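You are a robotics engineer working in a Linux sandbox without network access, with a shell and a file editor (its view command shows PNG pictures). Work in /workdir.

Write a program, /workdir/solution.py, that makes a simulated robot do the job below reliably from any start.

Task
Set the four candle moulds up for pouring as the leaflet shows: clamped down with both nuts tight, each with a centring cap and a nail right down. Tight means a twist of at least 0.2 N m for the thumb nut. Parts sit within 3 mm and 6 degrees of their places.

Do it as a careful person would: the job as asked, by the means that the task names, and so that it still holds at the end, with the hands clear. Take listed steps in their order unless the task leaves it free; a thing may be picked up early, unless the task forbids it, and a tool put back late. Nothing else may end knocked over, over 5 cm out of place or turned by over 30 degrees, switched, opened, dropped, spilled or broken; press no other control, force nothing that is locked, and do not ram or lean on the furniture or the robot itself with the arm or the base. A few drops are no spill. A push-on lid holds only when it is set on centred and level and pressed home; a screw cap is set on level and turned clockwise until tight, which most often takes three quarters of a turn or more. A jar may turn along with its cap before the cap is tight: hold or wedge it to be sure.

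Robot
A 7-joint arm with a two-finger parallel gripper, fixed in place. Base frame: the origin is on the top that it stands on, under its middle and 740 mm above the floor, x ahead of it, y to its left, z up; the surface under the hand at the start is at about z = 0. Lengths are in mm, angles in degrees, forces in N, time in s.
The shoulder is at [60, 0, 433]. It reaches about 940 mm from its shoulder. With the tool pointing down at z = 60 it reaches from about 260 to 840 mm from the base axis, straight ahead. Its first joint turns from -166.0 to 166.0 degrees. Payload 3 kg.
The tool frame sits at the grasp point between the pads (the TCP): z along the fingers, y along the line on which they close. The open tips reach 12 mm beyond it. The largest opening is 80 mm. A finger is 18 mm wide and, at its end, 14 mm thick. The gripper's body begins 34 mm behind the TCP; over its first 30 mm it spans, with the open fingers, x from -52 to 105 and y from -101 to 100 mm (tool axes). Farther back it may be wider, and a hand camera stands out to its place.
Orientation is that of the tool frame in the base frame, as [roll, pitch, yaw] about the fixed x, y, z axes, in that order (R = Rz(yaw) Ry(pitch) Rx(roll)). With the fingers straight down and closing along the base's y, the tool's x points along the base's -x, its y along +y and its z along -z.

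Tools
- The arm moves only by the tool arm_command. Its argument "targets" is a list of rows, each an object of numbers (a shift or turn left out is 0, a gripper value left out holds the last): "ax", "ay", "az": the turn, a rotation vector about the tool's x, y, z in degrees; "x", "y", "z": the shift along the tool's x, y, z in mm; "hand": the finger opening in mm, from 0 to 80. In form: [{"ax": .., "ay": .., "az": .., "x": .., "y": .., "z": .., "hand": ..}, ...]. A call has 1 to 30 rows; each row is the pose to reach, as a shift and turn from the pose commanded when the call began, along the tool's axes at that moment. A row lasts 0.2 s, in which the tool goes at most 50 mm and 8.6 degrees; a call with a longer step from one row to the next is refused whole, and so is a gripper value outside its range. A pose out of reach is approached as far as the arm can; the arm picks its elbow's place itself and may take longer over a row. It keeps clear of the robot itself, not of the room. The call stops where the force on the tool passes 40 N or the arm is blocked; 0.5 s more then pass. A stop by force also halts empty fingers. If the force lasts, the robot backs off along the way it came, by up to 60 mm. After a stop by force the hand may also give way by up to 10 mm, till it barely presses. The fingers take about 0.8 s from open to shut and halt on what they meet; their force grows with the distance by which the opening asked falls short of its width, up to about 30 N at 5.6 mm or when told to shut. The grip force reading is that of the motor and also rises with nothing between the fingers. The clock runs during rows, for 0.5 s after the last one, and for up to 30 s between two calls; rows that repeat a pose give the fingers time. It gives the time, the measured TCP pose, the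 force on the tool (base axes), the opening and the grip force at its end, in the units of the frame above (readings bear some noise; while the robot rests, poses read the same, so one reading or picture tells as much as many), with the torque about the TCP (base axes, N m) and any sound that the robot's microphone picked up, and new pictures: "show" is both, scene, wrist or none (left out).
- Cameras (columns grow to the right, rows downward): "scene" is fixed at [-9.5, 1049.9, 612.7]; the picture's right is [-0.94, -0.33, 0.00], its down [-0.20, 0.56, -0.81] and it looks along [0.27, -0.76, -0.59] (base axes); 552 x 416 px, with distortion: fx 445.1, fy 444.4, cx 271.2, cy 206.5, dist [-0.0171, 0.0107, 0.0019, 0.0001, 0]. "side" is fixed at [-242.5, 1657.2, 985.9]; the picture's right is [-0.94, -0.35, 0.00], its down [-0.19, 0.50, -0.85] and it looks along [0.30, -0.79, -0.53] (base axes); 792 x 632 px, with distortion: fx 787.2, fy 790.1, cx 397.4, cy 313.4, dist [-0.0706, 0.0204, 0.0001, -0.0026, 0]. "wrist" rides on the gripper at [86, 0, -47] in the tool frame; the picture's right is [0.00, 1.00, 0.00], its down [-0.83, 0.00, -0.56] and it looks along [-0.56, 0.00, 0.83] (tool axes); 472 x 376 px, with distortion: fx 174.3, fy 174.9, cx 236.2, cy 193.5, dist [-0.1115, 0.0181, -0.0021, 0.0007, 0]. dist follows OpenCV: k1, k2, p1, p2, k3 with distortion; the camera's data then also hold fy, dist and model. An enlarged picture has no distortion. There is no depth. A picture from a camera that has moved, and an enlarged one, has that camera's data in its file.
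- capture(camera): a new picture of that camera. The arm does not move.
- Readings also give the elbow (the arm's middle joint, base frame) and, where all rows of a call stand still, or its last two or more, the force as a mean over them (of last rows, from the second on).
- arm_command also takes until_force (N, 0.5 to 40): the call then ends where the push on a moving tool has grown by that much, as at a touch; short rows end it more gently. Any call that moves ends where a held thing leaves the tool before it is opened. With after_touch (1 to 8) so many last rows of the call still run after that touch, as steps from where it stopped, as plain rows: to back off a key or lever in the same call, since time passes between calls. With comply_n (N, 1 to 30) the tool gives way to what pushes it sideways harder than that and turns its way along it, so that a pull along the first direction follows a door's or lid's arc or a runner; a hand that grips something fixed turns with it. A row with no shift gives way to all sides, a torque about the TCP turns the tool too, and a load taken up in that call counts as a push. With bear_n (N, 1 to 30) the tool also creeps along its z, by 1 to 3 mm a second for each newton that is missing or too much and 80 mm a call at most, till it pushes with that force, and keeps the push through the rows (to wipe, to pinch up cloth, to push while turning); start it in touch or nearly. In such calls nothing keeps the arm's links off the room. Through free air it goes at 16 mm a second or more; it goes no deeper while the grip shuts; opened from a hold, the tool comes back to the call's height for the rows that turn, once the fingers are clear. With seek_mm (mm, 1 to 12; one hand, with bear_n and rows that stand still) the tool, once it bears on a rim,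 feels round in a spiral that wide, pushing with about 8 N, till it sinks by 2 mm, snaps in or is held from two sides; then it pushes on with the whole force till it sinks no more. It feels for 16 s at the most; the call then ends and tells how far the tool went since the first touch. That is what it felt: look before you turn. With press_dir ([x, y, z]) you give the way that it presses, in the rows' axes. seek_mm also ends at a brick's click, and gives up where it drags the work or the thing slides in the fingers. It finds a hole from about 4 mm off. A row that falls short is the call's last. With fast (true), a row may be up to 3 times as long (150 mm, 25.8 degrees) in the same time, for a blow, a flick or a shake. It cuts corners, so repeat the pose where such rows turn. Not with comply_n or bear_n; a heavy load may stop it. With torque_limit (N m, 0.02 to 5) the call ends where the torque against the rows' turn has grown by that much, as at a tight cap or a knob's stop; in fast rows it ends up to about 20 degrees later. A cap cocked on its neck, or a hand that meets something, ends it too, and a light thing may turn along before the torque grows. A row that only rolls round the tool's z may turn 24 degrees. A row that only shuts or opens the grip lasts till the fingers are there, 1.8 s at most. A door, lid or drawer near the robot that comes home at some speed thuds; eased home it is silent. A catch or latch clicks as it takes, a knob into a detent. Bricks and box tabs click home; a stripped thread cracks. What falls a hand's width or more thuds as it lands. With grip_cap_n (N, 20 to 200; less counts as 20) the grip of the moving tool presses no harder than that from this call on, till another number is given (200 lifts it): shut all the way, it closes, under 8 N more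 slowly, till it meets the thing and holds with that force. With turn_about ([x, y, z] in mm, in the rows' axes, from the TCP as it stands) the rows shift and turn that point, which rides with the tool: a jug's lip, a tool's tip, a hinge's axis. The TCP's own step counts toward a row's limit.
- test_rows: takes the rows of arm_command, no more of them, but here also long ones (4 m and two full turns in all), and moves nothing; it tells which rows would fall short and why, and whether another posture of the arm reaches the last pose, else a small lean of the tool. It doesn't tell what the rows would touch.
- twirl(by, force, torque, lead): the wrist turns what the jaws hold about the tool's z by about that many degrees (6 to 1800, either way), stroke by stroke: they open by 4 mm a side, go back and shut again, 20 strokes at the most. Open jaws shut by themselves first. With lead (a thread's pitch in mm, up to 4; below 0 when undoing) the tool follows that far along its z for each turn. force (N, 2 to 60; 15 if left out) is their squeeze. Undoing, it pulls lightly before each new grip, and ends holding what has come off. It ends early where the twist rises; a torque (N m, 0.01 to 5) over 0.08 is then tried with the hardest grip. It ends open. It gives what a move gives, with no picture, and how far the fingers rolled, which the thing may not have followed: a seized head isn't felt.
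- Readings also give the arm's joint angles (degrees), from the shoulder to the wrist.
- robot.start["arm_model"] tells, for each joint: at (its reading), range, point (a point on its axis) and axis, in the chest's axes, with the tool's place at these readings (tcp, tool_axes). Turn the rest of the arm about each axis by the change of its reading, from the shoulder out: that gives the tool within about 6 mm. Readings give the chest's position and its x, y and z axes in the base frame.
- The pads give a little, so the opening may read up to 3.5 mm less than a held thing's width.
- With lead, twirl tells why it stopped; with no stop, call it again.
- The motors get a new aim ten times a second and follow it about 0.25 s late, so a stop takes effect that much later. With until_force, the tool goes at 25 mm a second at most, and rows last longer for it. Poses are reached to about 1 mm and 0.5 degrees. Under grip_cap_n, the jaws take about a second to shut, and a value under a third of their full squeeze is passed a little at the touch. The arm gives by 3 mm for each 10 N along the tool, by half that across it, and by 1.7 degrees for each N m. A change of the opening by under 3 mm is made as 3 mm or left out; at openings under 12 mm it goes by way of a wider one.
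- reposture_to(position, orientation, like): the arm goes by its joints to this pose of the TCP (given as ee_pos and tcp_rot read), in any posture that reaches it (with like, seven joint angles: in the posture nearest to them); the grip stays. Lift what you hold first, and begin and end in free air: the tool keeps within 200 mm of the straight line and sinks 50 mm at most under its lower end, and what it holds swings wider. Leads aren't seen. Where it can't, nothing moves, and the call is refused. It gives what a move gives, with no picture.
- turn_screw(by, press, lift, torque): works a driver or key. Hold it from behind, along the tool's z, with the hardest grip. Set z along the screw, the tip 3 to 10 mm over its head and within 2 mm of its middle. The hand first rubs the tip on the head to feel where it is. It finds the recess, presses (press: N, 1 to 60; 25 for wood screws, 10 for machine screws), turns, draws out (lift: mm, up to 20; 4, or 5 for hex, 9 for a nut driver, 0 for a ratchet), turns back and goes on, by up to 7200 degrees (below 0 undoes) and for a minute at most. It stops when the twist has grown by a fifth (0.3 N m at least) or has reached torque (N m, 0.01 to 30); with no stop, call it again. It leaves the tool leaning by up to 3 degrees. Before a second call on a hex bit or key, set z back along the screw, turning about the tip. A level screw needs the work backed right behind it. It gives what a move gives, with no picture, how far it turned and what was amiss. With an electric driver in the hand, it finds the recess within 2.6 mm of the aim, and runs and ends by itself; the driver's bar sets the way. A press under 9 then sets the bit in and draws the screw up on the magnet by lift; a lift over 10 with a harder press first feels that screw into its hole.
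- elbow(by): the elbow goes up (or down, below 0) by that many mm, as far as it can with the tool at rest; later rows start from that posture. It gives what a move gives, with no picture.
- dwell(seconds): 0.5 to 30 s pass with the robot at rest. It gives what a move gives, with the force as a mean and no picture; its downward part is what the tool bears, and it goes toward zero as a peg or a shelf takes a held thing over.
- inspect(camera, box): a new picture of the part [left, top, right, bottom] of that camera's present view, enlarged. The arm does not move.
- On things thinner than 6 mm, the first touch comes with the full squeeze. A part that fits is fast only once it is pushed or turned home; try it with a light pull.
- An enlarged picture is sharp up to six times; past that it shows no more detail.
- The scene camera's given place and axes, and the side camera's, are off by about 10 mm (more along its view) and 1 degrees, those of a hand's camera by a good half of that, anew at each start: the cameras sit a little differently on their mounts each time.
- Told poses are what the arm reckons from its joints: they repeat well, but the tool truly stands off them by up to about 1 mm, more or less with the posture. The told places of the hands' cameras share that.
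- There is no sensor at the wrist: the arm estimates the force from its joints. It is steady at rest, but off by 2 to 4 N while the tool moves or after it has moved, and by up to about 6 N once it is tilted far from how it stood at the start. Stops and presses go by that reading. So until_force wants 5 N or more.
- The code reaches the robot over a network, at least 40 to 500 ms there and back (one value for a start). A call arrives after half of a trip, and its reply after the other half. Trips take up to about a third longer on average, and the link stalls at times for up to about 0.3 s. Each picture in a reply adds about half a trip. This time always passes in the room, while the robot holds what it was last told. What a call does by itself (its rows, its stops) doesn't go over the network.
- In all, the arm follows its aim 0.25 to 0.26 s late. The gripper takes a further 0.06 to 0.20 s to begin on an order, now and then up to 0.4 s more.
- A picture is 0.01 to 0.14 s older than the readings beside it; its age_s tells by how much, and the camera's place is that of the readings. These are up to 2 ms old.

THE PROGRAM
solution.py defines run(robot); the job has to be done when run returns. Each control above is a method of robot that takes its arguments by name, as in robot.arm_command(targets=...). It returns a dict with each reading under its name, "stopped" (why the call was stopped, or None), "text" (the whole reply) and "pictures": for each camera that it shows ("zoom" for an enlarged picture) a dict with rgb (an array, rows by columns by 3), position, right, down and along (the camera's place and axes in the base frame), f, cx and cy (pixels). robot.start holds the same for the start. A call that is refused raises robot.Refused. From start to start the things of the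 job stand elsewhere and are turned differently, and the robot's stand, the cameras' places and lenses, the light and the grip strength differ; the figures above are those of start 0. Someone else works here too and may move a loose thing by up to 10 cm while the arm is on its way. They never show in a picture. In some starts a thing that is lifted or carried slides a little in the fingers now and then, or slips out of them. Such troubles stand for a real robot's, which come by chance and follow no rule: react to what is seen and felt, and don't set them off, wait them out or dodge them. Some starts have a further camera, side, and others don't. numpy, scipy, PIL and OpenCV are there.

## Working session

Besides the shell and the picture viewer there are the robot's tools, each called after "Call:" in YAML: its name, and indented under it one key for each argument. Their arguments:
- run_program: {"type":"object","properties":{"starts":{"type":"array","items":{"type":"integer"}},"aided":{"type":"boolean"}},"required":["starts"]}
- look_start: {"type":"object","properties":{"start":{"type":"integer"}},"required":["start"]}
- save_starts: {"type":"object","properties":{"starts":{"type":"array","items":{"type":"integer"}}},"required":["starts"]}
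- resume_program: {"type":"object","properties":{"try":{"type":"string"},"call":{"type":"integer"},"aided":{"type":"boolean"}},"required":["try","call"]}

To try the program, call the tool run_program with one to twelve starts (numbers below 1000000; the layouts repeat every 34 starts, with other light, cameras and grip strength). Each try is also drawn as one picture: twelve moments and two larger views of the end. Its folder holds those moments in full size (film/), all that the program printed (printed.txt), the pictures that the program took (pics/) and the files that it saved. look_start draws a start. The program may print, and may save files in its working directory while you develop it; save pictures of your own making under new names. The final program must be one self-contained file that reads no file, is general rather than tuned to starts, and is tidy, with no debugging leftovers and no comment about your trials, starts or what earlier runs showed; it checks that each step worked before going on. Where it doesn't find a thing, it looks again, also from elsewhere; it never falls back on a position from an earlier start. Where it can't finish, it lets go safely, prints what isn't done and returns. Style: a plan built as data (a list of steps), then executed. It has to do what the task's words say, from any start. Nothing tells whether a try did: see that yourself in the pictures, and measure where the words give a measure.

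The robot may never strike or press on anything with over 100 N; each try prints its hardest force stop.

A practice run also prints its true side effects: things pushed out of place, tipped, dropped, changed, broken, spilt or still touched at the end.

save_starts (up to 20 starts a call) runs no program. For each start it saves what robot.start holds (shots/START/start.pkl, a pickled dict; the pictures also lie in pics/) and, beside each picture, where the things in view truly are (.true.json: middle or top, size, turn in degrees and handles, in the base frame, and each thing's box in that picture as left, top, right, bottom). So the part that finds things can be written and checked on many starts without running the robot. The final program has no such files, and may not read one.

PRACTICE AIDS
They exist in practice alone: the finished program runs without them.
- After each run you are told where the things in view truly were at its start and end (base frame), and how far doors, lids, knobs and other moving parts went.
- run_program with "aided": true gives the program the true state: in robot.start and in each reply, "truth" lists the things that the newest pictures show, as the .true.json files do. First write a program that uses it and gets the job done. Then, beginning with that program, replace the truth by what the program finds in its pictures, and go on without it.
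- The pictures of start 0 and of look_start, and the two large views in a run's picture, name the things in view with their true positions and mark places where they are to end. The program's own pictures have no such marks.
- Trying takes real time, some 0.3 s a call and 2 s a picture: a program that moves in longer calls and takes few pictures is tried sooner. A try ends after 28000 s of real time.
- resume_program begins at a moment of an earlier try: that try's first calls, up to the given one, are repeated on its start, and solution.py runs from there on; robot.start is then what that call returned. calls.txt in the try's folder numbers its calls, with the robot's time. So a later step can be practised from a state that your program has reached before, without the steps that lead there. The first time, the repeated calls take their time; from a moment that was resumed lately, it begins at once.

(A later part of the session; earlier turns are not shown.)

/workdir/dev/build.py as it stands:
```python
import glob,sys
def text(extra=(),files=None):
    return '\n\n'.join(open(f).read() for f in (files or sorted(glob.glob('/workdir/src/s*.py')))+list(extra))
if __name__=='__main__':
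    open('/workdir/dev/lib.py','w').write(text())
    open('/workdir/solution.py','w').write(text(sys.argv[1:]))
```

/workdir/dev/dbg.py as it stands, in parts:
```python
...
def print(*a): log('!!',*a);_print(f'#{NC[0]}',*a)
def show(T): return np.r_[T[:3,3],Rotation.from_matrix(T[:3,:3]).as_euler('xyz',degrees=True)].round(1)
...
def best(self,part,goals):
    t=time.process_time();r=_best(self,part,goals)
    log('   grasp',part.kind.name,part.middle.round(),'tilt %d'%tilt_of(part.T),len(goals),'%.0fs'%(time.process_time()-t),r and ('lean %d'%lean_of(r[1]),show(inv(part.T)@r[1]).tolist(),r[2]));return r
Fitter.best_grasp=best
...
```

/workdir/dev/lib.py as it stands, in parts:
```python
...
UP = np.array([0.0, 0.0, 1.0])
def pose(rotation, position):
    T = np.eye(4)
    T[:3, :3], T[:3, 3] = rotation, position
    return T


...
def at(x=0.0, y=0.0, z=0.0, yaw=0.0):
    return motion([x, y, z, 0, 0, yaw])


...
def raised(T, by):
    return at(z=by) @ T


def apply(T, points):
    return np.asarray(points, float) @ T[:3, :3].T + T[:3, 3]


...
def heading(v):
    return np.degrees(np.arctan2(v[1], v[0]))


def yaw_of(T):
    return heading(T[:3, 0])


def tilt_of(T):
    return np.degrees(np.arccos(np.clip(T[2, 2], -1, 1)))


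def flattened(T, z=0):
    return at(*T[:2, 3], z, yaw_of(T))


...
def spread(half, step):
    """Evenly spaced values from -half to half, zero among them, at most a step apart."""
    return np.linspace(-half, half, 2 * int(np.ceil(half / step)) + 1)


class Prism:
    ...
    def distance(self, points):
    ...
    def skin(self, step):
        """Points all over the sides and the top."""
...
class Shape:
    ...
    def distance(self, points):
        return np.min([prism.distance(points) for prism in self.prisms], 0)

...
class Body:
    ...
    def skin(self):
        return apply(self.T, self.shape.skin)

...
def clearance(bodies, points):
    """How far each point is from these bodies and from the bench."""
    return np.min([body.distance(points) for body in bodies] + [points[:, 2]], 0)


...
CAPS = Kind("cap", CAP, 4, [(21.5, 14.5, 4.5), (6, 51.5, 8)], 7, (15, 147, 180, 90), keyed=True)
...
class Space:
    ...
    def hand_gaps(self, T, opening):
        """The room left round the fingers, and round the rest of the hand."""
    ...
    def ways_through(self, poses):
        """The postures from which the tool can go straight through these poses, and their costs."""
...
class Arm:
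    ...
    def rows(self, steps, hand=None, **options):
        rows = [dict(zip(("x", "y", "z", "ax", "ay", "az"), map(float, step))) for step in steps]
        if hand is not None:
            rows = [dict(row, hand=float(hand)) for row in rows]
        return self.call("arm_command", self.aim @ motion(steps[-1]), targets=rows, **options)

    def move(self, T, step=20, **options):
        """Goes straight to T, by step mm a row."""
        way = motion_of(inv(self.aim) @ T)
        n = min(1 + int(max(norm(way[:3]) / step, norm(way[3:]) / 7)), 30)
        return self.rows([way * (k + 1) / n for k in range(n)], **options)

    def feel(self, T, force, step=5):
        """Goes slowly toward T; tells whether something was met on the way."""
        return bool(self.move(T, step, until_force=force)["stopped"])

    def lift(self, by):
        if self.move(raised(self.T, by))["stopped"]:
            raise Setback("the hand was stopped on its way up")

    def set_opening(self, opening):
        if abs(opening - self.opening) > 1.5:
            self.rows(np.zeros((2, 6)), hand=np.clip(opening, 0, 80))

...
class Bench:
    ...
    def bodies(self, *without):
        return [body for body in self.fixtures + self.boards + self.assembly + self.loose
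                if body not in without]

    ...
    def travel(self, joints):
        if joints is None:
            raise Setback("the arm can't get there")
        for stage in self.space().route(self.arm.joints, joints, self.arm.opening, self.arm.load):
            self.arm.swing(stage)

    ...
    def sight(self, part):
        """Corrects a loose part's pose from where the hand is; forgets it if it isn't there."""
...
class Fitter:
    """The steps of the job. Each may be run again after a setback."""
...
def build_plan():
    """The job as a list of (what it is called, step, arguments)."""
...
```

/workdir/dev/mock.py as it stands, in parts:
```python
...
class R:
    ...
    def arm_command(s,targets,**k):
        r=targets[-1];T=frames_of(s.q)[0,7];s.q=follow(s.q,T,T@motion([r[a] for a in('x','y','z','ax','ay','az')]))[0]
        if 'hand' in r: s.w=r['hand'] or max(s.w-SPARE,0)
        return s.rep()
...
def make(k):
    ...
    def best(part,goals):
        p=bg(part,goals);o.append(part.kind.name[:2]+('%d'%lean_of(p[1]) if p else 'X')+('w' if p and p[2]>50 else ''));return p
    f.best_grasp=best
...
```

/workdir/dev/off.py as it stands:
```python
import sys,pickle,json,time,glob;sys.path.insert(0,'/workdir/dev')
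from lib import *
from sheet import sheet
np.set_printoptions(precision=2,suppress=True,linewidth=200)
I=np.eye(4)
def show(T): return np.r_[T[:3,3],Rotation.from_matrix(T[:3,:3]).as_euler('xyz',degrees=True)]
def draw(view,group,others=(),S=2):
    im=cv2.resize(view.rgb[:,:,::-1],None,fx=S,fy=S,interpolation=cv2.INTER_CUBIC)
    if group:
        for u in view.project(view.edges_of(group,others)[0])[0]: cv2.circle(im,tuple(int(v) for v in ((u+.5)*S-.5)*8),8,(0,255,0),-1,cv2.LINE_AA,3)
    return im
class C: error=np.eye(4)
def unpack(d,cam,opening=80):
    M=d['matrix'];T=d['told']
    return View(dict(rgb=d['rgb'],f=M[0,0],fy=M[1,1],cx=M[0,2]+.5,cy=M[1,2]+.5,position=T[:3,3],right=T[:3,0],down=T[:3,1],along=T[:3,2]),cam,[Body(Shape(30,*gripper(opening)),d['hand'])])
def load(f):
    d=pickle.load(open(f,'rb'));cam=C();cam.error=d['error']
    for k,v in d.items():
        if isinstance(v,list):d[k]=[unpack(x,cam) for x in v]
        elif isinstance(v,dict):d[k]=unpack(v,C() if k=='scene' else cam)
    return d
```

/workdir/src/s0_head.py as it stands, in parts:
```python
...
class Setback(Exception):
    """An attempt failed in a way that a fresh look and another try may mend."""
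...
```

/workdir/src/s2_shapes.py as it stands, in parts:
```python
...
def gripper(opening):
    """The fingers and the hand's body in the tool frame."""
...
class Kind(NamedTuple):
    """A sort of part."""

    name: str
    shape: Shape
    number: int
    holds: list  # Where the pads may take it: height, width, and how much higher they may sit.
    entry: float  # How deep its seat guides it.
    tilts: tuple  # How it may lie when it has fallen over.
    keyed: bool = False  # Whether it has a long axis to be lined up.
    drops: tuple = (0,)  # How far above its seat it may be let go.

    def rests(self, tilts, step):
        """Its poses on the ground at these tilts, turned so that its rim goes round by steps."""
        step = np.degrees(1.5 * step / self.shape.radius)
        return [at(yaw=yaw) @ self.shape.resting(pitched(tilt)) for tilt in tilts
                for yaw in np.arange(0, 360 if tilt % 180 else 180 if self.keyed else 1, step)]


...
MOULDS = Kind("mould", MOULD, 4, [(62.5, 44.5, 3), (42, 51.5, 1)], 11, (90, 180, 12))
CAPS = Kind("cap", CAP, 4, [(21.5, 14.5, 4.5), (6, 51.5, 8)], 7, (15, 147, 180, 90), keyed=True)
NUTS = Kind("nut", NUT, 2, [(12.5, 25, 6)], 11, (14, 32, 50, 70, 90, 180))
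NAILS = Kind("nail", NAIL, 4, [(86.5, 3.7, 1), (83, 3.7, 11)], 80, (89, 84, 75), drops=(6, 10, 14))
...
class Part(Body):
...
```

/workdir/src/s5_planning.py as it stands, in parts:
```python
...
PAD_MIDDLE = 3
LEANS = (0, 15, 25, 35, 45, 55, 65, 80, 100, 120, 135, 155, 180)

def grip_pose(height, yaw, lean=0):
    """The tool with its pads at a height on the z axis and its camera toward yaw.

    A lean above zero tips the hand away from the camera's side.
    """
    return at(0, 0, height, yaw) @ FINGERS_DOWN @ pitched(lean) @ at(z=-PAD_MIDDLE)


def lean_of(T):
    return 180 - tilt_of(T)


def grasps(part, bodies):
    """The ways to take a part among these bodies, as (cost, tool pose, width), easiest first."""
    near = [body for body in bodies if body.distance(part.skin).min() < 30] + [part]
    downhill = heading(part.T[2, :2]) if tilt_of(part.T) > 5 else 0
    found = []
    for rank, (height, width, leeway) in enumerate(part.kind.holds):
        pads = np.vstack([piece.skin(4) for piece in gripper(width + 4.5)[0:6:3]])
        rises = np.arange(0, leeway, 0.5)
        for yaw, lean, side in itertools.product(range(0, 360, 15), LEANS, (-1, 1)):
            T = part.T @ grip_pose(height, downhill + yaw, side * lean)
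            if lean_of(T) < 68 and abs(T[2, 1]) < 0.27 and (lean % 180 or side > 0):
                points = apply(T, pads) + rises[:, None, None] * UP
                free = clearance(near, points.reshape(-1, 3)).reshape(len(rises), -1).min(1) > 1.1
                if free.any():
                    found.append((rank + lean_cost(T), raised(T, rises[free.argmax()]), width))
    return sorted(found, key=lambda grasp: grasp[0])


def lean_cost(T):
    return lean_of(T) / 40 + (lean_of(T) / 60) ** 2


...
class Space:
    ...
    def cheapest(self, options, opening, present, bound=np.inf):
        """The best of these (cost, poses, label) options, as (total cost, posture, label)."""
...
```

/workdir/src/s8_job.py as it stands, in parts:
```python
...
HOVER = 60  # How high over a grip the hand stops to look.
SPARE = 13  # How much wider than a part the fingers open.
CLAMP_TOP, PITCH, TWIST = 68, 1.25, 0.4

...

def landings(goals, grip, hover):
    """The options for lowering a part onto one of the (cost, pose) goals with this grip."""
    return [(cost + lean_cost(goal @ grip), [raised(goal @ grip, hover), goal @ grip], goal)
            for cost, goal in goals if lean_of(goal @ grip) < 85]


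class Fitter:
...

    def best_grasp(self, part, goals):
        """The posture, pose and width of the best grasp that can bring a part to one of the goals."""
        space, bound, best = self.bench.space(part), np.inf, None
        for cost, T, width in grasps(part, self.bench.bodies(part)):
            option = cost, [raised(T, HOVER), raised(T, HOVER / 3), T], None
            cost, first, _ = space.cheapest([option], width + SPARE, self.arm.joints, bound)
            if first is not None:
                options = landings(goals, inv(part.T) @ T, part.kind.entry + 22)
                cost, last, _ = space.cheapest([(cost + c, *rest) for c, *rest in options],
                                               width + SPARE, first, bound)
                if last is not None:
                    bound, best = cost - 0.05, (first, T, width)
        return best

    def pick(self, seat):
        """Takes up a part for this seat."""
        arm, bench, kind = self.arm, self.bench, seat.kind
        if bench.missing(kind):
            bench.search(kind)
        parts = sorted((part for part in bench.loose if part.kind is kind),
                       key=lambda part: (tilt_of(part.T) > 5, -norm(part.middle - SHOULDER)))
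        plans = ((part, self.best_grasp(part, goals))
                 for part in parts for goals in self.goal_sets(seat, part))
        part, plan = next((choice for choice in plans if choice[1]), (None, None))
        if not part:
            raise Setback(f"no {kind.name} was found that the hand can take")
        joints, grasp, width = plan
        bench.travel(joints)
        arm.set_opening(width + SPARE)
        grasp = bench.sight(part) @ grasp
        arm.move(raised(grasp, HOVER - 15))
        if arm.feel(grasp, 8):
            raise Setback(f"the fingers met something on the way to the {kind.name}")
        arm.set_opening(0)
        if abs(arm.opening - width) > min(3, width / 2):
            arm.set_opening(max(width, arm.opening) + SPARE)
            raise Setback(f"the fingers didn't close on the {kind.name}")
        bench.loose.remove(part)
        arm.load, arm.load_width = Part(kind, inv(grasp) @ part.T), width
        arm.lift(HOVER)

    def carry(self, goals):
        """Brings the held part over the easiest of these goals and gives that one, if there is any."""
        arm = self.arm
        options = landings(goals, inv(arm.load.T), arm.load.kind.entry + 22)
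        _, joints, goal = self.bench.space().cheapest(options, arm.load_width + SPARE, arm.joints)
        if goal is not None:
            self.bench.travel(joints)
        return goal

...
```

```bash
cd /workdir && python3 - <<'EOF'
import re
def sub(f,a,b,n=1):
    s=open(f).read();assert s.count(a)>=1,(f,a);open(f,'w').write(s.replace(a,b) if n==0 else s.replace(a,b,n))
f='src/s5_planning.py'
s=open(f).read()
a=s.index('def grasps(');b=s.index('def lean_cost')
s=s[:a]+'''class Grasp(NamedTuple):
    cost: float
    T: np.ndarray  # The tool's pose.
    width: float
    aside: float  # How far the hand stands off the part, which the closing fingers then draw in.

    @property
    def opening(self):
        return self.width + SPARE + 2 * abs(self.aside)


def grasps(part, bodies):
    """The ways to take a part among these bodies, easiest first."""
    near = [body for body in bodies if body.distance(part.skin).min() < 30] + [part]
    downhill = heading(part.T[2, :2]) if tilt_of(part.T) > 5 else 0
    found = []
    for rank, (height, width, leeway) in enumerate(part.kind.holds):
        pads = np.vstack([piece.skin(4) for piece in gripper(width + 4.5)[0:6:3]])
        rises = np.arange(0, leeway, 0.5)
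        for yaw, lean, side in itertools.product(range(0, 360, 15), LEANS, (-1, 1)):
            T = part.T @ grip_pose(height, downhill + yaw, side * lean)
            if lean_of(T) < 68 and abs(T[2, 1]) < 0.27 and (lean % 180 or side > 0):
                points = apply(T, pads) + rises[:, None, None] * UP
                free = clearance(near, points.reshape(-1, 3)).reshape(len(rises), -1).min(1) > 1.1
                found += [Grasp(rank + lean_cost(T) + np.sqrt(abs(aside)) / 2,
                                raised(T, rises[free.argmax()]) @ at(y=aside), width, aside)
                          for aside in spread(part.kind.slide, 13) if free.any()]
    return sorted((grasp for grasp in found if grasp.opening <= 80), key=lambda grasp: grasp.cost)


'''+s[b:]
s=s.replace("LEANS = (0, 15,","SPARE = 13  # How much wider than a part the fingers open.\nLEANS = (0, 8, 15,")
open(f,'w').write(s)
sub('src/s8_job.py',"SPARE = 13  # How much wider than a part the fingers open.\n","")
sub('src/s2_shapes.py',"    drops: tuple = (0,)  # How far above its seat it may be let go.\n","    drops: tuple = (0,)  # How far above its seat it may be let go.\n    slide: float = 0  # How far the fingers may draw it over the ground.\n")
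sub('src/s2_shapes.py',"(15, 147, 180, 90), keyed=True)","(15, 147, 180, 90),\n            keyed=True, slide=26)")
f='src/s8_job.py'
s=open(f).read()
a=s.index('    def best_grasp');b=s.index('    def pick')
s=s[:a]+'''    def best_grasp(self, part, goals):
        """The best grasp that can bring a part to one of the goals, and the posture to begin it in."""
        space, bound, best = self.bench.space(part), np.inf, None
        for grasp in grasps(part, self.bench.bodies(part)):
            option = grasp.cost, [raised(grasp.T, by) for by in (HOVER, HOVER / 3, 0)], None
            cost, first, _ = space.cheapest([option], grasp.opening, self.arm.joints, bound)
            if first is not None:
                options = landings(goals, inv(part.T) @ grasp.T @ at(y=-grasp.aside), part.kind)
                cost, last, _ = space.cheapest([(cost + c, *rest) for c, *rest in options],
                                               grasp.width + SPARE, first, bound)
                if last is not None:
                    bound, best = cost - 0.05, (grasp, first)
        return best

'''+s[b:]
s=s.replace('''def landings(goals, grip, hover):
    """The options for lowering a part onto one of the (cost, pose) goals with this grip."""
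    return [(cost + lean_cost(goal @ grip), [raised(goal @ grip, hover), goal @ grip], goal)''','''def landings(goals, grip, kind):
    """The options for lowering a part onto one of the (cost, pose) goals with this grip."""
    return [(cost + lean_cost(goal @ grip), [raised(goal @ grip, kind.entry + 22), goal @ grip], goal)''')
s=s.replace("landings(goals, inv(arm.load.T), arm.load.kind.entry + 22)","landings(goals, inv(arm.load.T), arm.load.kind)")
a=s.index('        joints, grasp, width = plan');b=s.index('    def carry')
s=s[:a]+'''        grasp, joints = plan
        bench.travel(joints)
        arm.set_opening(grasp.opening)
        T = bench.sight(part) @ grasp.T
        arm.move(raised(T, HOVER - 15))
        if arm.feel(T, 8):
            raise Setback(f"the fingers met something on the way to the {kind.name}")
        arm.set_opening(0)
        part.T = T @ at(y=grasp.aside) @ inv(T) @ part.T
        if abs(arm.opening - grasp.width) > min(3, grasp.width / 2):
            arm.set_opening(grasp.opening)
            raise Setback(f"the fingers didn't close on the {kind.name}")
        bench.loose.remove(part)
        arm.load, arm.load_width = Part(kind, inv(T) @ part.T), grasp.width
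        arm.lift(HOVER)

'''+s[b:]
open(f,'w').write(s)
sub('dev/dbg.py',"r and ('lean %d'%lean_of(r[1]),show(inv(part.T)@r[1]).tolist(),r[2])","r and ('lean %d'%lean_of(r[0].T),show(inv(part.T)@r[0].T).tolist(),r[0].width,r[0].aside)")
sub('dev/mock.py',"""o.append(part.kind.name[:2]+('%d'%lean_of(p[1]) if p else 'X')+('w' if p and p[2]>50 else ''));return p""","""r.next=p and p[0].width;o.append(part.kind.name[:2]+('%d'%round(lean_of(p[0].T)) if p else 'X')+('w' if p and p[0].width>50 else '')+('s%d'%abs(p[0].aside) if p and p[0].aside else ''));return p""")
sub('dev/mock.py',"max(s.w-SPARE,0)","s.next")
EOF
cat > dev/ed.py <<'EOF'
def sub(f,a,b,n=1):
    f='/workdir/'+f;s=open(f).read();assert s.count(a)>=1,(f,a);open(f,'w').write(s.replace(a,b) if n==0 else s.replace(a,b,n))
def between(f,a,b,new):
    f='/workdir/'+f;s=open(f).read();i=s.index(a);j=s.index(b,i+1) if b else len(s);open(f,'w').write(s[:i]+new+s[j:])
EOF
python3 dev/build.py dev/dbg.py; export OMP_NUM_THREADS=1 OPENBLAS_NUM_THREADS=1; (python3 dev/mock.py 0 17 12 & python3 dev/mock.py 6 21 33; wait)
```

```text
0 nu15 ca8s26 ca15 ca25 | 60 2520 97s
6 nu45 nu7 ca25s26 ca8 ca15 na8 | 57 2795 153s
17 nu15 ca8 ca15 ca8s26 | 58 2857 175s
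21 nu45 ca25 ca45s26 ca25 | 67 3007 154s
12 nu8 nu35 ca15 caX caX ca25 caX caX FAIL fit cap 4: no cap was found that the hand can take | 44 1896 110s
33 ca35 ca45 ca35 | 70 2870 168s
```

```bash
cd /workdir && cat > dev/t8.py <<'EOF'
from mock import *
k=int(sys.argv[1]);r,f=make(k);b=f.bench
for name,step,a in build_plan()[1:-1]:
    if name=='fit cap 1':break
    if step is Fitter.fit:
        s=a[0];b.loose.remove([p for p in b.loose if p.kind is s.kind][0]);b.fitted[s.name]=Part(s.kind,flattened(b.plate.T@s.T,min(s.T[2,3],68)))
seat=a[0];print(show(b.plate.T))
for part in [p for p in b.loose if p.kind is CAPS]:
    print(part.middle,yaw_of(part.T));space=b.space(part);rows=[]
    for g in grasps(part,b.bodies(part)):
        if not len(space.ways_through([g.T])[0]):continue
        hg=np.array([space.hand_gaps(raised(g.T,by),g.opening) for by in (60,20,0)]).min(0)
        rows.append((hg[1],hg[0],lean_of(g.T),heading(g.T[:3,0]),heading(g.T[:3,2]),g.width,g.aside))
        if hg[1]>10:break
    print(np.array(sorted(rows)[::-1][:6]))
EOF
export OMP_NUM_THREADS=1 OPENBLAS_NUM_THREADS=1; python3 dev/t8.py 12
```

```text
[242. 253.   0.   0.   0. -87.]
[193.   84.   20.5] -89.00000000000001
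[[  0.6    9.57  65.   136.   136.    14.5   13.  ]
 [  0.42  -0.95  55.   151.   151.    14.5  -26.  ]
 [ -0.6   -0.94  65.   151.   151.    14.5  -26.  ]
 [ -0.6    5.24  65.   151.   151.    14.5  -13.  ]
 [ -1.08  10.1   55.   136.   136.    14.5   13.  ]
 [ -1.36   6.25  55.   151.   151.    14.5  -13.  ]]
[195.    2.   20.5] -89.00000000000001
[[  11.17    9.89   25.    -14.    166.     14.5     0.  ]
 [   8.15   11.9    15.      1.   -179.     14.5     0.  ]
 [   4.45   10.42   15.    -14.    166.     14.5     0.  ]
 [   4.42   10.42   15.     16.   -164.     14.5     0.  ]
 [  -1.06   10.07   25.    -29.    151.     14.5     0.  ]
 [  -5.62   10.29   15.    -29.    151.     14.5     0.  ]]
[197.  -80.   20.5] -89.00000000000001
[[  10.03   10.73   15.      1.   -179.     14.5     0.  ]
 [   6.62   10.33   15.    -14.    166.     14.5     0.  ]
 [   5.31   10.21   15.    -29.    151.     14.5     0.  ]
 [   4.45   11.5     8.      1.   -179.     14.5     0.  ]
 [   1.03   11.01    8.    -14.    166.     14.5     0.  ]
 [   0.82   11.13    8.     16.   -164.     14.5     0.  ]]
[292.  -78.   20.5] -89.00000000000001
[[ 19.13  12.5    0.   -89.     0.    14.5    0.  ]]
```

Call:
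run_program:
  starts: [0,1]

```text
start 0: the program ran to its end; ended at 220 s after 141 calls; force stops 1, the hardest at 52 N; side effects: none; picture: runs/011_start0/film.png
truly, at the start (base frame, mm): cooling plate middle [257.0, 368.0, 43.0], turned -98.0 degrees; single mould middle [297.0, 179.0, 43.0], turned -91.0 degrees; centring cap middle [202.0, 182.0, 21.0], turned -91.0 degrees; long nail middle [274.0, 688.0, 59.0], turned -90.0 degrees; single mould middle [311.0, 97.0, 43.0], turned -7.0 degrees; centring cap middle [200.0, 100.0, 21.0], turned -91.0 degrees; long nail middle [274.0, 643.0, 59.0], turned -90.0 degrees; single mould middle [392.0, 177.0, 43.0], turned -91.0 degrees; centring cap middle [198.0, 18.0, 21.0], turned -91.0 degrees; long nail middle [274.0, 598.0, 59.0], turned -90.0 degrees; single mould middle [390.0, 95.0, 43.0], turned -91.0 degrees; centring cap middle [293.0, 15.0, 21.0], turned -91.0 degrees; long nail middle [274.0, 553.0, 59.0], turned -90.0 degrees; clamp plate middle [382.0, 620.0, 25.0], turned -90.0 degrees; thumb nut middle [201.0, 686.0, 17.0], turned -119.0 degrees; thumb nut middle [212.0, 575.0, 17.0], turned -90.0 degrees
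truly, at the end (base frame, mm): cooling plate middle [256.0, 369.0, 43.0], turned -98.0 degrees; single mould middle [297.0, 179.0, 43.0], turned -91.0 degrees; centring cap middle [202.0, 182.0, 21.0], turned -91.0 degrees; long nail middle [274.0, 688.0, 59.0], turned -90.0 degrees; single mould middle [311.0, 97.0, 43.0], turned -7.0 degrees; centring cap middle [200.0, 100.0, 21.0], turned -91.0 degrees; long nail middle [274.0, 643.0, 59.0], turned -90.0 degrees; single mould middle [276.0, 335.0, 51.0], turned -44.0 degrees; centring cap middle [198.0, 18.0, 21.0], turned -91.0 degrees; long nail middle [274.0, 598.0, 59.0], turned -90.0 degrees; single mould middle [205.0, 337.0, 55.0], turned -110.0 degrees; centring cap middle [293.0, 15.0, 21.0], turned -91.0 degrees; long nail middle [274.0, 553.0, 59.0], turned -90.0 degrees; clamp plate middle [382.0, 620.0, 25.0], turned -90.0 degrees; thumb nut middle [201.0, 686.0, 17.0], turned -119.0 degrees; thumb nut middle [212.0, 575.0, 17.0], turned -90.0 degrees
#41 find the parts: the pictures of the cooling plate don't agree
#112 fit mould 2: the arm fell short: the force on the tool passed its limit at 52 N (the readings are from after the stop); the commanded pose is now the measured one
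#117 fit mould 2: the mould stopped 17 mm above its seat
#122 fit mould 2: the mould stopped 15 mm above its seat
#127 fit mould 2: the mould stopped 15 mm above its seat
#132 fit mould 2: the mould stopped 15 mm above its seat
#137 fit mould 2: the mould stopped 15 mm above its seat
#141 Not done: fit mould 2, fit mould 3, fit mould 4, fit clamp plate, fit nut 1, fit nut 2, run nut 2 down, run nut 1 down, tighten nut 1, tighten nut 2, tighten nut 1, tighten nut 2, fit cap 1, fit cap 2, fit cap 3, fit cap 4, fit nail 1, fit nail 2, fit nail 3, fit nail 4, press nail 1 home, press nail 2 home, press nail 3 home, press nail 4 home, check the set-up

start 1: the program ran to its end; ended at 226 s after 89 calls; force stops 1, the hardest at 49 N; side effects: none; picture: runs/011_start1/film.png
truly, at the start (base frame, mm): cooling plate middle [436.0, 89.0, 43.0], turned -133.0 degrees; single mould middle [356.0, -90.0, 43.0], turned -140.0 degrees; centring cap middle [296.0, -17.0, 21.0], turned -140.0 degrees; long nail middle [688.0, 298.0, 59.0], turned -136.0 degrees; single mould middle [293.0, -143.0, 43.0], turned -140.0 degrees; centring cap middle [232.0, -70.0, 21.0], turned -140.0 degrees; long nail middle [656.0, 266.0, 59.0], turned -136.0 degrees; single mould middle [417.0, -163.0, 43.0], turned -140.0 degrees; centring cap middle [169.0, -122.0, 21.0], turned -140.0 degrees; long nail middle [624.0, 235.0, 59.0], turned -136.0 degrees; single mould middle [354.0, -216.0, 43.0], turned -140.0 degrees; centring cap middle [230.0, -195.0, 21.0], turned -140.0 degrees; long nail middle [592.0, 203.0, 59.0], turned -136.0 degrees; clamp plate middle [715.0, 173.0, 25.0], turned -136.0 degrees; thumb nut middle [633.0, 353.0, 17.0], turned 2.0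 degrees; thumb nut middle [528.0, 243.0, 17.0], turned -143.0 degrees
truly, at the end (base frame, mm): cooling plate middle [425.0, 99.0, 43.0], turned -139.0 degrees; single mould middle [356.0, -90.0, 43.0], turned -140.0 degrees; centring cap middle [296.0, -17.0, 21.0], turned -140.0 degrees; long nail middle [688.0, 298.0, 59.0], turned -136.0 degrees; single mould middle [293.0, -143.0, 43.0], turned -140.0 degrees; centring cap middle [232.0, -70.0, 21.0], turned -140.0 degrees; long nail middle [656.0, 266.0, 59.0], turned -136.0 degrees; single mould middle [419.0, 87.0, 48.0], turned -175.0 degrees; centring cap middle [169.0, -122.0, 21.0], turned -140.0 degrees; long nail middle [624.0, 235.0, 59.0], turned -136.0 degrees; single mould middle [494.0, -88.0, 26.0], turned -99.0 degrees; centring cap middle [230.0, -195.0, 21.0], turned -140.0 degrees; long nail middle [592.0, 203.0, 59.0], turned -136.0 degrees; clamp plate middle [715.0, 173.0, 25.0], turned -136.0 degrees; thumb nut middle [633.0, 353.0, 17.0], turned 2.0 degrees; thumb nut middle [528.0, 243.0, 17.0], turned -143.0 degrees
#76 fit mould 2: the arm fell short: the force on the tool passed its limit at 49 N (the readings are from after the stop); the commanded pose is now the measured one
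#82 fit mould 2: the cooling plate isn't where it was
#82 fit mould 2: the arm has no clear way there
#82 fit mould 2: the arm has no clear way there
#82 fit mould 2: the arm has no clear way there
#82 fit mould 2: the arm has no clear way there
#89 Not done: fit mould 2, fit mould 3, fit mould 4, fit clamp plate, fit nut 1, fit nut 2, run nut 2 down, run nut 1 down, tighten nut 1, tighten nut 2, tighten nut 1, tighten nut 2, fit cap 1, fit cap 2, fit cap 3, fit cap 4, fit nail 1, fit nail 2, fit nail 3, fit nail 4, press nail 1 home, press nail 2 home, press nail 3 home, press nail 4 home, check the set-up
```

```bash
cd /workdir && cut -c1-260 runs/011_start0/log.txt | head -120; ls runs/011_start0
```

```text
== find the parts #0
#1 arm_c {'to': [0, 0, -1, 0, 0, 0]} t 0.8 [507.5, 236.6, 344.3] F [0.1, 0.3, -0.5] w 80.0 0.0    
   sightings PLATE 30 4s 0.77 [255 365  49] 0; 0.38 [246 290  48] 0; 0.35 [385 614  32] 0;
#3 repos {'dq': 0} t 7.0 [221.1, 403.6, 327.8] F [1.0, 0.9, 1.2] w 80.0 0.1 [18, -16, 51, 147, 17, 45, 104]   
#6 repos {'dq': 2} t 10.4 [231.3, 320.1, 328.1] F [2.3, 2.0, 0.9] w 80.0 0.1 [94, -28, -34, 159, -21, 46, 16]   
#9 repos {'dq': 0} t 14.4 [306.4, 357.8, 328.0] F [0.6, 1.3, 1.7] w 80.0 0.2 [62, -11, -7, 147, -2, 43, -115]   
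   sightings PLATE 47 1s 0.64 [257 369  42] 0; 0.33 [267 442  42] 0; 0.31 [248 295  42] 0;
   cal [37.76  4.55  2.74  0.02 -8.56 12.19] [257.7 367.9   0.    0.    0.   67.4] [0.83 0.83 0.83]
   sightings RACK 90 10s 0.68 [383 597  19] 0; 0.49 [230  96  19] 0; 0.49 [563 264  20] 0; 0.44 [295 620  19] 0; 0.41 [582 331  19] 0;
   sightings BOARD 45 4s 0.76 [382 592   5] 0; 0.71 [230  95   4] 0; 0.61 [563 263   5] 0; 0.51 [581 331   4] 0; 0.50 [542 188   5] 0;
   sightings LEAFLET 15 0s 0.84 [498 205 136] 62; 0.59 [548 407 137] 63; 0.50 [444   3 134] 62; 0.41 [533 193 125] 60;
#12 repos {'dq': 0} t 31.8 [245.3, 367.9, 153.8] F [-0.2, 1.3, 0.8] w 80.0 0.2 [65, 15, -1, 153, 1, 12, -119]   
#14 repos {'dq': 1} t 35.2 [263.2, 377.6, 153.9] F [-0.9, 1.2, 0.2] w 80.0 0.1 [82, 17, -16, 149, 19, 15, -14]   
#16 repos {'dq': 1} t 38.6 [264.1, 358.0, 154.5] F [0.4, 1.3, 0.3] w 80.0 0.0 [97, 18, -30, 151, 34, 16, 94]   
#18 repos {'dq': 0} t 40.9 [356.5, 600.4, 261.7] F [-0.2, 1.4, -0.8] w 80.0 0.0 [61, 32, 3, 99, -2, 49, 73]   
#24 repos {'dq': 1} t 45.4 [401.8, 577.0, 262.4] F [0.5, 1.2, 0.6] w 80.0 0.1 [47, 33, 14, 99, -10, 50, -66]   
#30 repos {'dq': 2} t 48.5 [241.1, 202.5, 240.4] F [-0.1, 0.6, 0.9] w 80.0 0.0 [59, -10, -4, 161, -17, 57, -15]   
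#36 repos {'dq': 0} t 51.0 [326.7, 48.7, 240.4] F [-0.2, 3.3, 1.1] w 80.0 0.1 [20, -10, -18, 161, 13, 56, 19]   
   cal [31.25 10.86  2.36  1.   -7.75 12.51] [257.7 367.9   0.    0.    0.   67.5] [0.77 0.78 0.74 0.23 0.04 0.07 0.06 0.04 0.03 0.08]
!! find the parts: the pictures of the cooling plate don't agree
#42 arm_c {'to': [45, 0, -77, 0, 0, 0]} t 54.0 [326.4, 48.6, 330.1] F [0.2, 1.3, 0.4] w 80.0 0.1    
   sightings PLATE 30 3s 0.78 [255 365  49] 0; 0.37 [382 613  33] 0; 0.30 [ 128 -825   40] 0;
#44 repos {'dq': 0} t 60.2 [221.1, 403.7, 328.1] F [0.9, 0.8, -0.3] w 80.0 0.1 [18, -16, 51, 147, 18, 45, 103]   
#47 repos {'dq': 1} t 63.5 [231.5, 319.8, 327.7] F [-0.1, 2.5, 0.9] w 80.0 0.1 [94, -28, -34, 159, -21, 46, 15]   
#50 repos {'dq': 0} t 67.5 [306.6, 358.4, 328.1] F [-0.5, 1.3, 0.6] w 80.0 0.1 [63, -10, -7, 147, -2, 43, -115]   
   sightings PLATE 47 1s 0.78 [258 368  43] 0; 0.36 [286 436  43] 0; 0.34 [229 299  43] 0;
   cal [ 2.76  0.41 -0.3   0.04 -0.19 -0.15] [257.1 368.    0.    0.    0.   82.3] [0.84 0.83 0.84]
   sightings RACK 90 11s 0.68 [320 622  19] 0; 0.48 [579 345  20] 0; 0.44 [228 621  19] 0; 0.44 [280  98  19] 0; 0.41 [326  98  20] 0;
   sightings BOARD 45 4s 0.75 [319 616   4] 0; 0.73 [301  98   4] 0; 0.60 [579 346   5] 0; 0.53 [578 288   5] 0; 0.51 [578 416   4] 0;
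   sightings LEAFLET 15 0s 0.85 [531 272 136] 62; 0.61 [529 482 137] 62; 0.58 [529 582 135] 62; 0.57 [530 384 138] 62;
#53 repos {'dq': 0} t 85.1 [245.1, 367.7, 153.7] F [0.0, 1.4, 0.3] w 80.0 0.2 [65, 15, -1, 153, 1, 12, -120]   
#55 repos {'dq': 0} t 88.5 [262.3, 378.0, 153.9] F [0.3, -0.8, -0.1] w 80.0 0.0 [81, 17, -16, 149, 18, 15, -13]   
#57 repos {'dq': 1} t 91.9 [263.2, 357.8, 154.3] F [0.0, 2.0, -0.8] w 80.0 0.0 [97, 18, -30, 151, 34, 16, 94]   
#59 repos {'dq': 0} t 94.2 [292.8, 623.2, 261.4] F [0.1, 0.0, 0.6] w 80.0 0.1 [67, 31, 2, 100, -2, 49, 73]   
#65 repos {'dq': 0} t 98.7 [339.8, 603.4, 261.8] F [0.4, 0.9, 0.5] w 80.0 0.0 [54, 32, 13, 100, -9, 49, -67]   
#71 repos {'dq': 2} t 101.5 [297.7, 204.5, 240.3] F [-0.4, 0.3, -0.7] w 80.0 0.0 [55, -6, -6, 156, -25, 55, -23]   
#77 repos {'dq': 5} t 104.1 [373.0, 17.5, 240.7] F [-0.3, 2.0, 0.3] w 80.0 0.0 [15, -6, -21, 157, 22, 54, 26]   
   cal [ 3.45 -0.42 -0.16 -0.09 -0.35  0.15] [257. 368.   0.   0.   0.  82.] [0.83 0.81 0.84 0.86 0.86 0.84 0.79 0.84 0.78 0.78]
   sightings CLAMP 47 10s 0.94 [382 620  24] 0; 0.42 [382 546  24] 0; 0.42 [382 694  25] 0; 0.35 [456 620  25] 0; 0.26 [308 620  24] 0;
   sightings MOULD 1 6s 0.82 [392 177  44] 0; 0.80 [311  97  43] 0; 0.79 [297 179  43] 0; 0.77 [389  95  43] 0; 0.27 [229 158  44] 0;
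   sightings CAP 20 14s 0.85 [292  16  20] 0; 0.79 [199 100  20] 0; 0.77 [197  18  20] 0; 0.77 [202 182  20] 0; 0.43 [390  95  21] 0;
   sightings NAIL 1 6s 0.77 [273 599  59] 0; 0.74 [274 689  59] 0; 0.71 [274 644  58] 0; 0.47 [499  73  50] 0; 0.40 [469  59  50] 0;
   sightings NUT 1 5s 0.82 [212 575  17] 0; 0.77 [201 686  17] 0; 0.43 [211 809   7] 0; 0.35 [409 653  18] 0; 0.33 [198 176  17] 0;
   sightings NAIL 214 59s 0.73 [274 689  59] 0; 0.54 [460 646   1] 89; 0.51 [458 433  17] 76; 0.49 [462 111   8] 86; 0.44 [458 565   8] 85;
#83 repos {'dq': 0} t 137.0 [506.9, 301.6, 310.1] F [0.2, 1.4, 1.5] w 80.0 0.1 [46, 13, -15, 119, 12, 60, 63]   
#84 repos {'dq': 0} t 139.5 [284.2, 683.1, 218.3] F [0.1, 1.5, 1.7] w 80.0 0.0 [79, 45, -10, 84, 8, 52, 94]   
#86 repos {'dq': 1} t 143.2 [276.9, 698.5, 217.7] F [1.2, 1.3, -0.3] w 80.0 0.1 [66, 47, 10, 80, -9, 53, 5]   
#88 repos {'dq': 2} t 146.4 [263.4, 690.1, 217.4] F [1.8, 2.1, 1.0] w 80.0 0.0 [65, 45, 11, 84, -10, 52, -94]   
   sightings NAIL 280 2s 0.65 [274 689  59] 0; 0.14 [284 683  59] 0; 0.12 [286 697  11] 83; 0.11 [268 682  59] 0; 0.10 [276 693  59] 0;
== fit mould 1 #89
   grasp mould [392. 177.  44.] tilt 0 24 3s ('lean 0', [0.0, 0.0, 65.5, -180.0, 0.0, -165.0], 44.5, np.float64(0.0))
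#90 repos {'dq': 2} t 154.2 [391.2, 176.4, 135.1] F [1.2, 2.4, 0.5] w 80.0 0.1 [56, 18, -19, 156, 38, 9, -17]   
#91 arm_c {'to': [0, 0, 0, 0, 0, 0, 58]} t 155.6 [391.2, 176.6, 135.0] F [1.4, 2.3, 0.6] w 57.9 0.1    
   sight #92 0.87 [-0.1 -0.1 -0.5  0.1 -0.   0. ] [391.6 176.9   9.1   0.1  -0.    2. ]
#93 arm_c {'to': [0, 0, 15, 0, 0, 0]} t 156.5 [391.5, 176.9, 119.6] F [-0.1, 0.6, 2.1] w 57.9 0.2    
#94 arm_c {'until_force': 8, 'to': [0, 0, 45, 0, 0, 0]} t 158.8 [391.1, 176.9, 74.8] F [0.9, 2.4, 1.6] w 57.9 0.1    
#95 arm_c {'to': [0, 0, 0, 0, 0, 0, 0]} t 160.2 [391.2, 177.0, 74.7] F [0.7, 2.2, 1.6] w 44.2 30.2    
#96 arm_c {'to': [0, 0, -60, 0, 0, 0]} t 161.5 [390.9, 177.0, 134.2] F [0.0, 1.8, 0.1] w 44.2 29.8    
#97 repos {'dq': 0} t 163.8 [289.5, 325.6, 108.5] F [0.4, 0.9, -0.5] w 44.2 30.1 [68, 24, -7, 152, 26, 6, -17]   
   sight_load #98 0.75 [ 0.3 -0.1 -0.3 -0.1  0.1  0. ] [289.9 325.4  42.7  -0.3   0.1  36.7]
   sight_assembly #98 0.80 [-0.1 -0.2  0.6  0.   0.   0. ] [257.  367.8   0.6   0.    0.   82. ]
#99 arm_c {'to': [0, 0, 15, 0, 0, 0]} t 165.6 [288.8, 326.0, 93.5] F [0.6, 0.7, -0.4] w 44.2 30.0    
#100 arm_c {'until_force': 7, 'to': [0, 0, 20, 0, 0, 0]} t 168.4 [287.9, 326.0, 75.6] F [2.6, 2.3, 0.9] w 44.2 30.5   stopped in row 9: the force on the tool changed by as much as was asked ["stopped in row 9: the force on the tool changed by as much as was as
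#101 arm_c {'to': [0, 0, 0, 0, 0, 0, 54]} t 169.5 [287.9, 326.0, 75.5] F [2.4, 2.8, 0.8] w 54.4 0.0    
#102 arm_c {'to': [0, 0, -45, 0, 0, 0]} t 170.7 [288.0, 325.8, 120.6] F [0.5, 2.2, -0.2] w 54.4 0.0    
   offset #103 0.84 [-0.5  0.2 -0.   0.1 -0.   0. ] [288.  326.2  10.    0.1  -0.1  37. ]
== fit mould 2 #103
   grasp mould [389.  95.  43.] tilt 0 24 6s ('lean 0', [0.0, 0.0, 65.5, 180.0, 0.0, 135.0], 44.5, np.float64(0.0))
#104 repos {'dq': 3} t 178.8 [389.5, 94.6, 135.2] F [0.1, 1.7, -0.4] w 54.4 0.1 [55, 17, -26, 159, 55, 9, 21]   
#105 arm_c {'to': [0, 0, 0, 0, 0, 0, 58]} t 179.7 [389.4, 94.8, 135.1] F [0.4, 1.6, -0.4] w 57.3 0.0    
   sight #106 0.92 [-0.2 -0.2  0.   0.1 -0.1  0. ] [389.4  94.8   9.1   0.1  -0.1  -0. ]
#107 arm_c {'to': [0, 0, 15, 0, 0, 0]} t 180.7 [389.3, 95.0, 119.7] F [0.4, 1.1, 0.7] w 57.3 0.1    
#108 arm_c {'until_force': 8, 'to': [0, 0, 45, 0, 0, 0]} t 183.0 [389.5, 94.8, 74.3] F [-0.1, 0.3, 1.8] w 57.3 0.0    
#109 arm_c {'to': [0, 0, 0, 0, 0, 0, 0]} t 184.7 [389.1, 94.8, 74.3] F [0.3, 0.8, 1.7] w 44.2 30.4    
#110 arm_c {'to': [0, 0, -60, 0, 0, 0]} t 185.8 [389.1, 95.5, 135.0] F [1.1, 0.8, -1.0] w 44.2 30.0    
#111 repos {'dq': 0} t 189.1 [504.1, 129.6, 138.7] F [-0.9, 2.6, 1.1] w 44.2 30.7 [55, 28, -32, 140, 42, 21, 31]   
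#112 repos {'dq': 9} t 190.6 [301.0, 306.3, 111.5] F [0.2, 1.1, -1.5] w 44.5 30.0 [75, 23, -14, 152, 34, 7, 23]  the force on the tool passed its limit at 52 N (the readings are from after the stop) 
!! fit mould 2: the arm fell short: the force on the tool passed its limit at 52 N (the readings are from after the stop); the commanded pose is now the measured one
#113 repos {'dq': 2} t 192.0 [215.7, 335.8, 108.5] F [2.0, 1.7, 3.2] w 44.5 30.7 [81, 22, -7, 155, 38, 4, 30]   
   sight_load #114 0.13 [ 5.4  0.7  2.4 -0.1 -3.5 -0. ] [225.1 337.3  45.6  -2.9  -2.5  51.8]
   sight_load #114 0.27 [  1.5  -0.   -0.6   1.  -21.9   0.2] [240.6 339.6  47.  -15.5 -16.1  54.1]
   sight_assembly #114 0.76 [ 0.3  2.   0.6  0.   0.  -0.2] [255.7 369.1   0.6   0.    0.   81.9]
#115 arm_c {'to': [1, 2, 15, 0, 0, 0]} t 193.4 [211.9, 338.0, 94.2] F [-1.5, 3.6, 6.5] w 44.2 30.1    
#116 arm_c {'until_force': 7, 'to': [0, 0, 20, 0, 0, 0]} t 194.6 [212.4, 338.8, 93.0] F [-1.9, 2.4, 4.0] w 44.2 29.9   stopped in row 3: the force on the tool changed by as much as was asked ["stopped in row 3: the force on the tool changed by as much as was a
#117 arm_c {'to': [0, 0, -16, 0, 0, 0]} t 196.1 [214.1, 338.1, 108.3] F [1.2, 1.1, -2.0] w 44.2 29.9    
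!! fit mould 2: the mould stopped 17 mm above its seat
#118 repos {'dq': 0} t 197.4 [214.1, 338.0, 108.3] F [1.1, 1.0, -1.9] w 44.2 29.9 [80, 22, -6, 155, 39, 3, 29]   
   sight_load #119 0.24 [ 2.8 -0.4 -1.9 -0.5 -6.8 -0. ] [224.5 338.5  41.4  -5.2  -4.7  52.2]
   sight_load #119 0.36 [  2.5  -0.3  -2.5  -1.3 -18.5  -0.2] [236.7 339.3  43.7 -14.2 -12.3  53.3]
   sight_assembly #119 0.77 [-0.1 -0.1  0.5  0.   0.   0.1] [255.8 369.    0.5   0.    0.   81.9]
#120 arm_c {'to': [0, 0, 16, 0, 0, 0]} t 198.8 [214.0, 337.5, 93.5] F [-0.6, 0.7, 1.5] w 44.2 29.7    
#121 arm_c {'until_force': 7, 'to': [0, 0, 20, 0, 0, 0]} t 200.3 [214.5, 338.1, 91.0] F [0.8, 1.5, 1.1] w 44.2 29.9   stopped in row 4: the force on the tool changed by as much as was asked ["stopped in row 4: the force on the tool changed by as much as was as
#122 arm_c {'to': [0, 0, -18, 0, 0, 0]} t 201.0 [213.8, 337.6, 107.5] F [-0.2, 2.1, -2.3] w 44.2 30.2    
!! fit mould 2: the mould stopped 15 mm above its seat
#123 repos {'dq': 0} t 202.2 [214.4, 337.2, 108.7] F [-0.4, 1.4, -2.0] w 44.2 29.2 [80, 22, -6, 155, 38, 4, 29]   
   sight_load #124 0.27 [ 1.9 -0.7 -4.   0.1 -3.4  0. ] [220.1 337.4  39.3  -2.4  -2.5  52. ]
   sight_load #124 0.33 [ 1.5 -0.4 -4.1 -0.6 -5.3 -0. ] [221.8 336.9  39.3  -4.2  -3.3  52. ]
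   sight_assembly #124 0.78 [ 0.   0.4  0.3  0.   0.  -0.1] [255.5 369.2   0.3   0.    0.   81.8]
#125 arm_c {'to': [0, 0, 16, 0, 0, 0]} t 203.5 [213.5, 338.1, 92.6] F [-0.2, 2.2, 0.1] w 44.2 29.9    
#126 arm_c {'until_force': 7, 'to': [0, 0, 20, 0, 0, 0]} t 204.7 [213.7, 338.3, 91.2] F [0.9, 0.8, 0.5] w 44.2 30.0   stopped in row 3: the force on the tool changed by as much as was asked ["stopped in row 3: the force on the tool changed by as much as was as
#127 arm_c {'to': [0, 0, -18, 0, 0, 0]} t 205.4 [214.0, 338.0, 109.2] F [1.2, 1.5, -2.1] w 44.2 29.9    
!! fit mould 2: the mould stopped 15 mm above its seat
#128 repos {'dq': 0} t 206.7 [213.7, 337.8, 108.8] F [1.0, 1.3, -2.0] w 44.2 29.9 [80, 22, -6, 155, 38, 4, 29]   
   sight_load #129 0.28 [ 1.1 -0.  -4.2 -0.4 -2.5 -0. ] [217.2 337.7  39.1  -1.9  -1.3  51.9]
   sight_load #129 0.31 [ 6.3  0.6 -6.7 -0.5 -8.1 -0. ] [228.3 339.6  37.1  -5.9  -5.1  52.1]
   sight_assembly #129 0.76 [ 0.3 -0.3  0.3  0.   0.   0.1] [255.8 369.4   0.3   0.    0.   81.9]
#130 arm_c {'to': [0, 0, 16, 0, 0, 0]} t 208.0 [214.2, 338.0, 92.4] F [0.8, 0.8, 0.8] w 44.2 30.2    
#131 arm_c {'until_force': 7, 'to': [0, 0, 20, 0, 0, 0]} t 209.2 [214.5, 338.3, 91.3] F [1.1, 0.2, 1.8] w 44.2 29.6   stopped in row 3: the force on the tool changed by as much as was asked ["stopped in row 3: the force on the tool changed by as much as was as
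#132 arm_c {'to': [0, 0, -18, 0, 0, 0]} t 209.9 [214.3, 337.5, 109.2] F [1.0, 0.8, -1.5] w 44.2 29.9    
!! fit mould 2: the mould stopped 15 mm above its seat
#133 repos {'dq': 0} t 211.2 [214.2, 337.8, 108.7] F [0.9, 0.9, -1.4] w 44.2 29.7 [80, 22, -6, 155, 39, 4, 29]   
   sight_load #134 0.28 [ 0.5 -0.1 -4.5 -0.4 -2.1 -0. ] [217.1 337.8  38.7  -1.8  -1.4  51.9]
   sight_load #134 0.31 [ 5.6  0.6 -7.1 -0.5 -7.3 -0. ] [227.7 339.6  36.7  -5.5  -4.9  52.1]
   sight_assembly #134 0.77 [-0.4  0.1  0.1  0.   0.   0.2] [255.4 369.2   0.1   0.    0.   82.1]
#135 arm_c {'to': [0, 0, 16, 0, 0, 0]} t 212.5 [214.0, 337.6, 92.4] F [0.4, 1.4, -0.9] w 44.2 29.8    
#136 arm_c {'until_force': 7, 'to': [0, 0, 20, 0, 0, 0]} t 213.6 [214.2, 337.9, 90.6] F [0.7, 2.3, -1.1] w 44.2 29.9   stopped in row 3: the force on the tool changed by as much as was asked ["stopped in row 3: the force on the tool changed by as much as was a
#137 arm_c {'to': [0, 0, -18, 0, 0, 0]} t 214.4 [213.8, 337.3, 108.4] F [-0.4, 0.8, -0.9] w 44.2 29.5    
!! fit mould 2: the mould stopped 15 mm above its seat
== let go #137
#138 arm_c {'until_force': 6, 'to': [1, -1, 109, 0, 0, 0]} t 216.6 [214.2, 337.6, 90.4] F [0.7, -0.1, -0.8] w 44.2 30.0   stopped in row 6: the force on the tool changed by as much as was asked ["stopped in row 6: the force on the tool changed by as much as wa
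calls.txt
d0114_sight_load.jpg
d0119_sight_load.jpg
d0124_sight_load.jpg
d0129_sight_load.jpg
d0134_sight_load.jpg
film
film.png
log.txt
pics
printed.txt
solution.py
states.pkl
```

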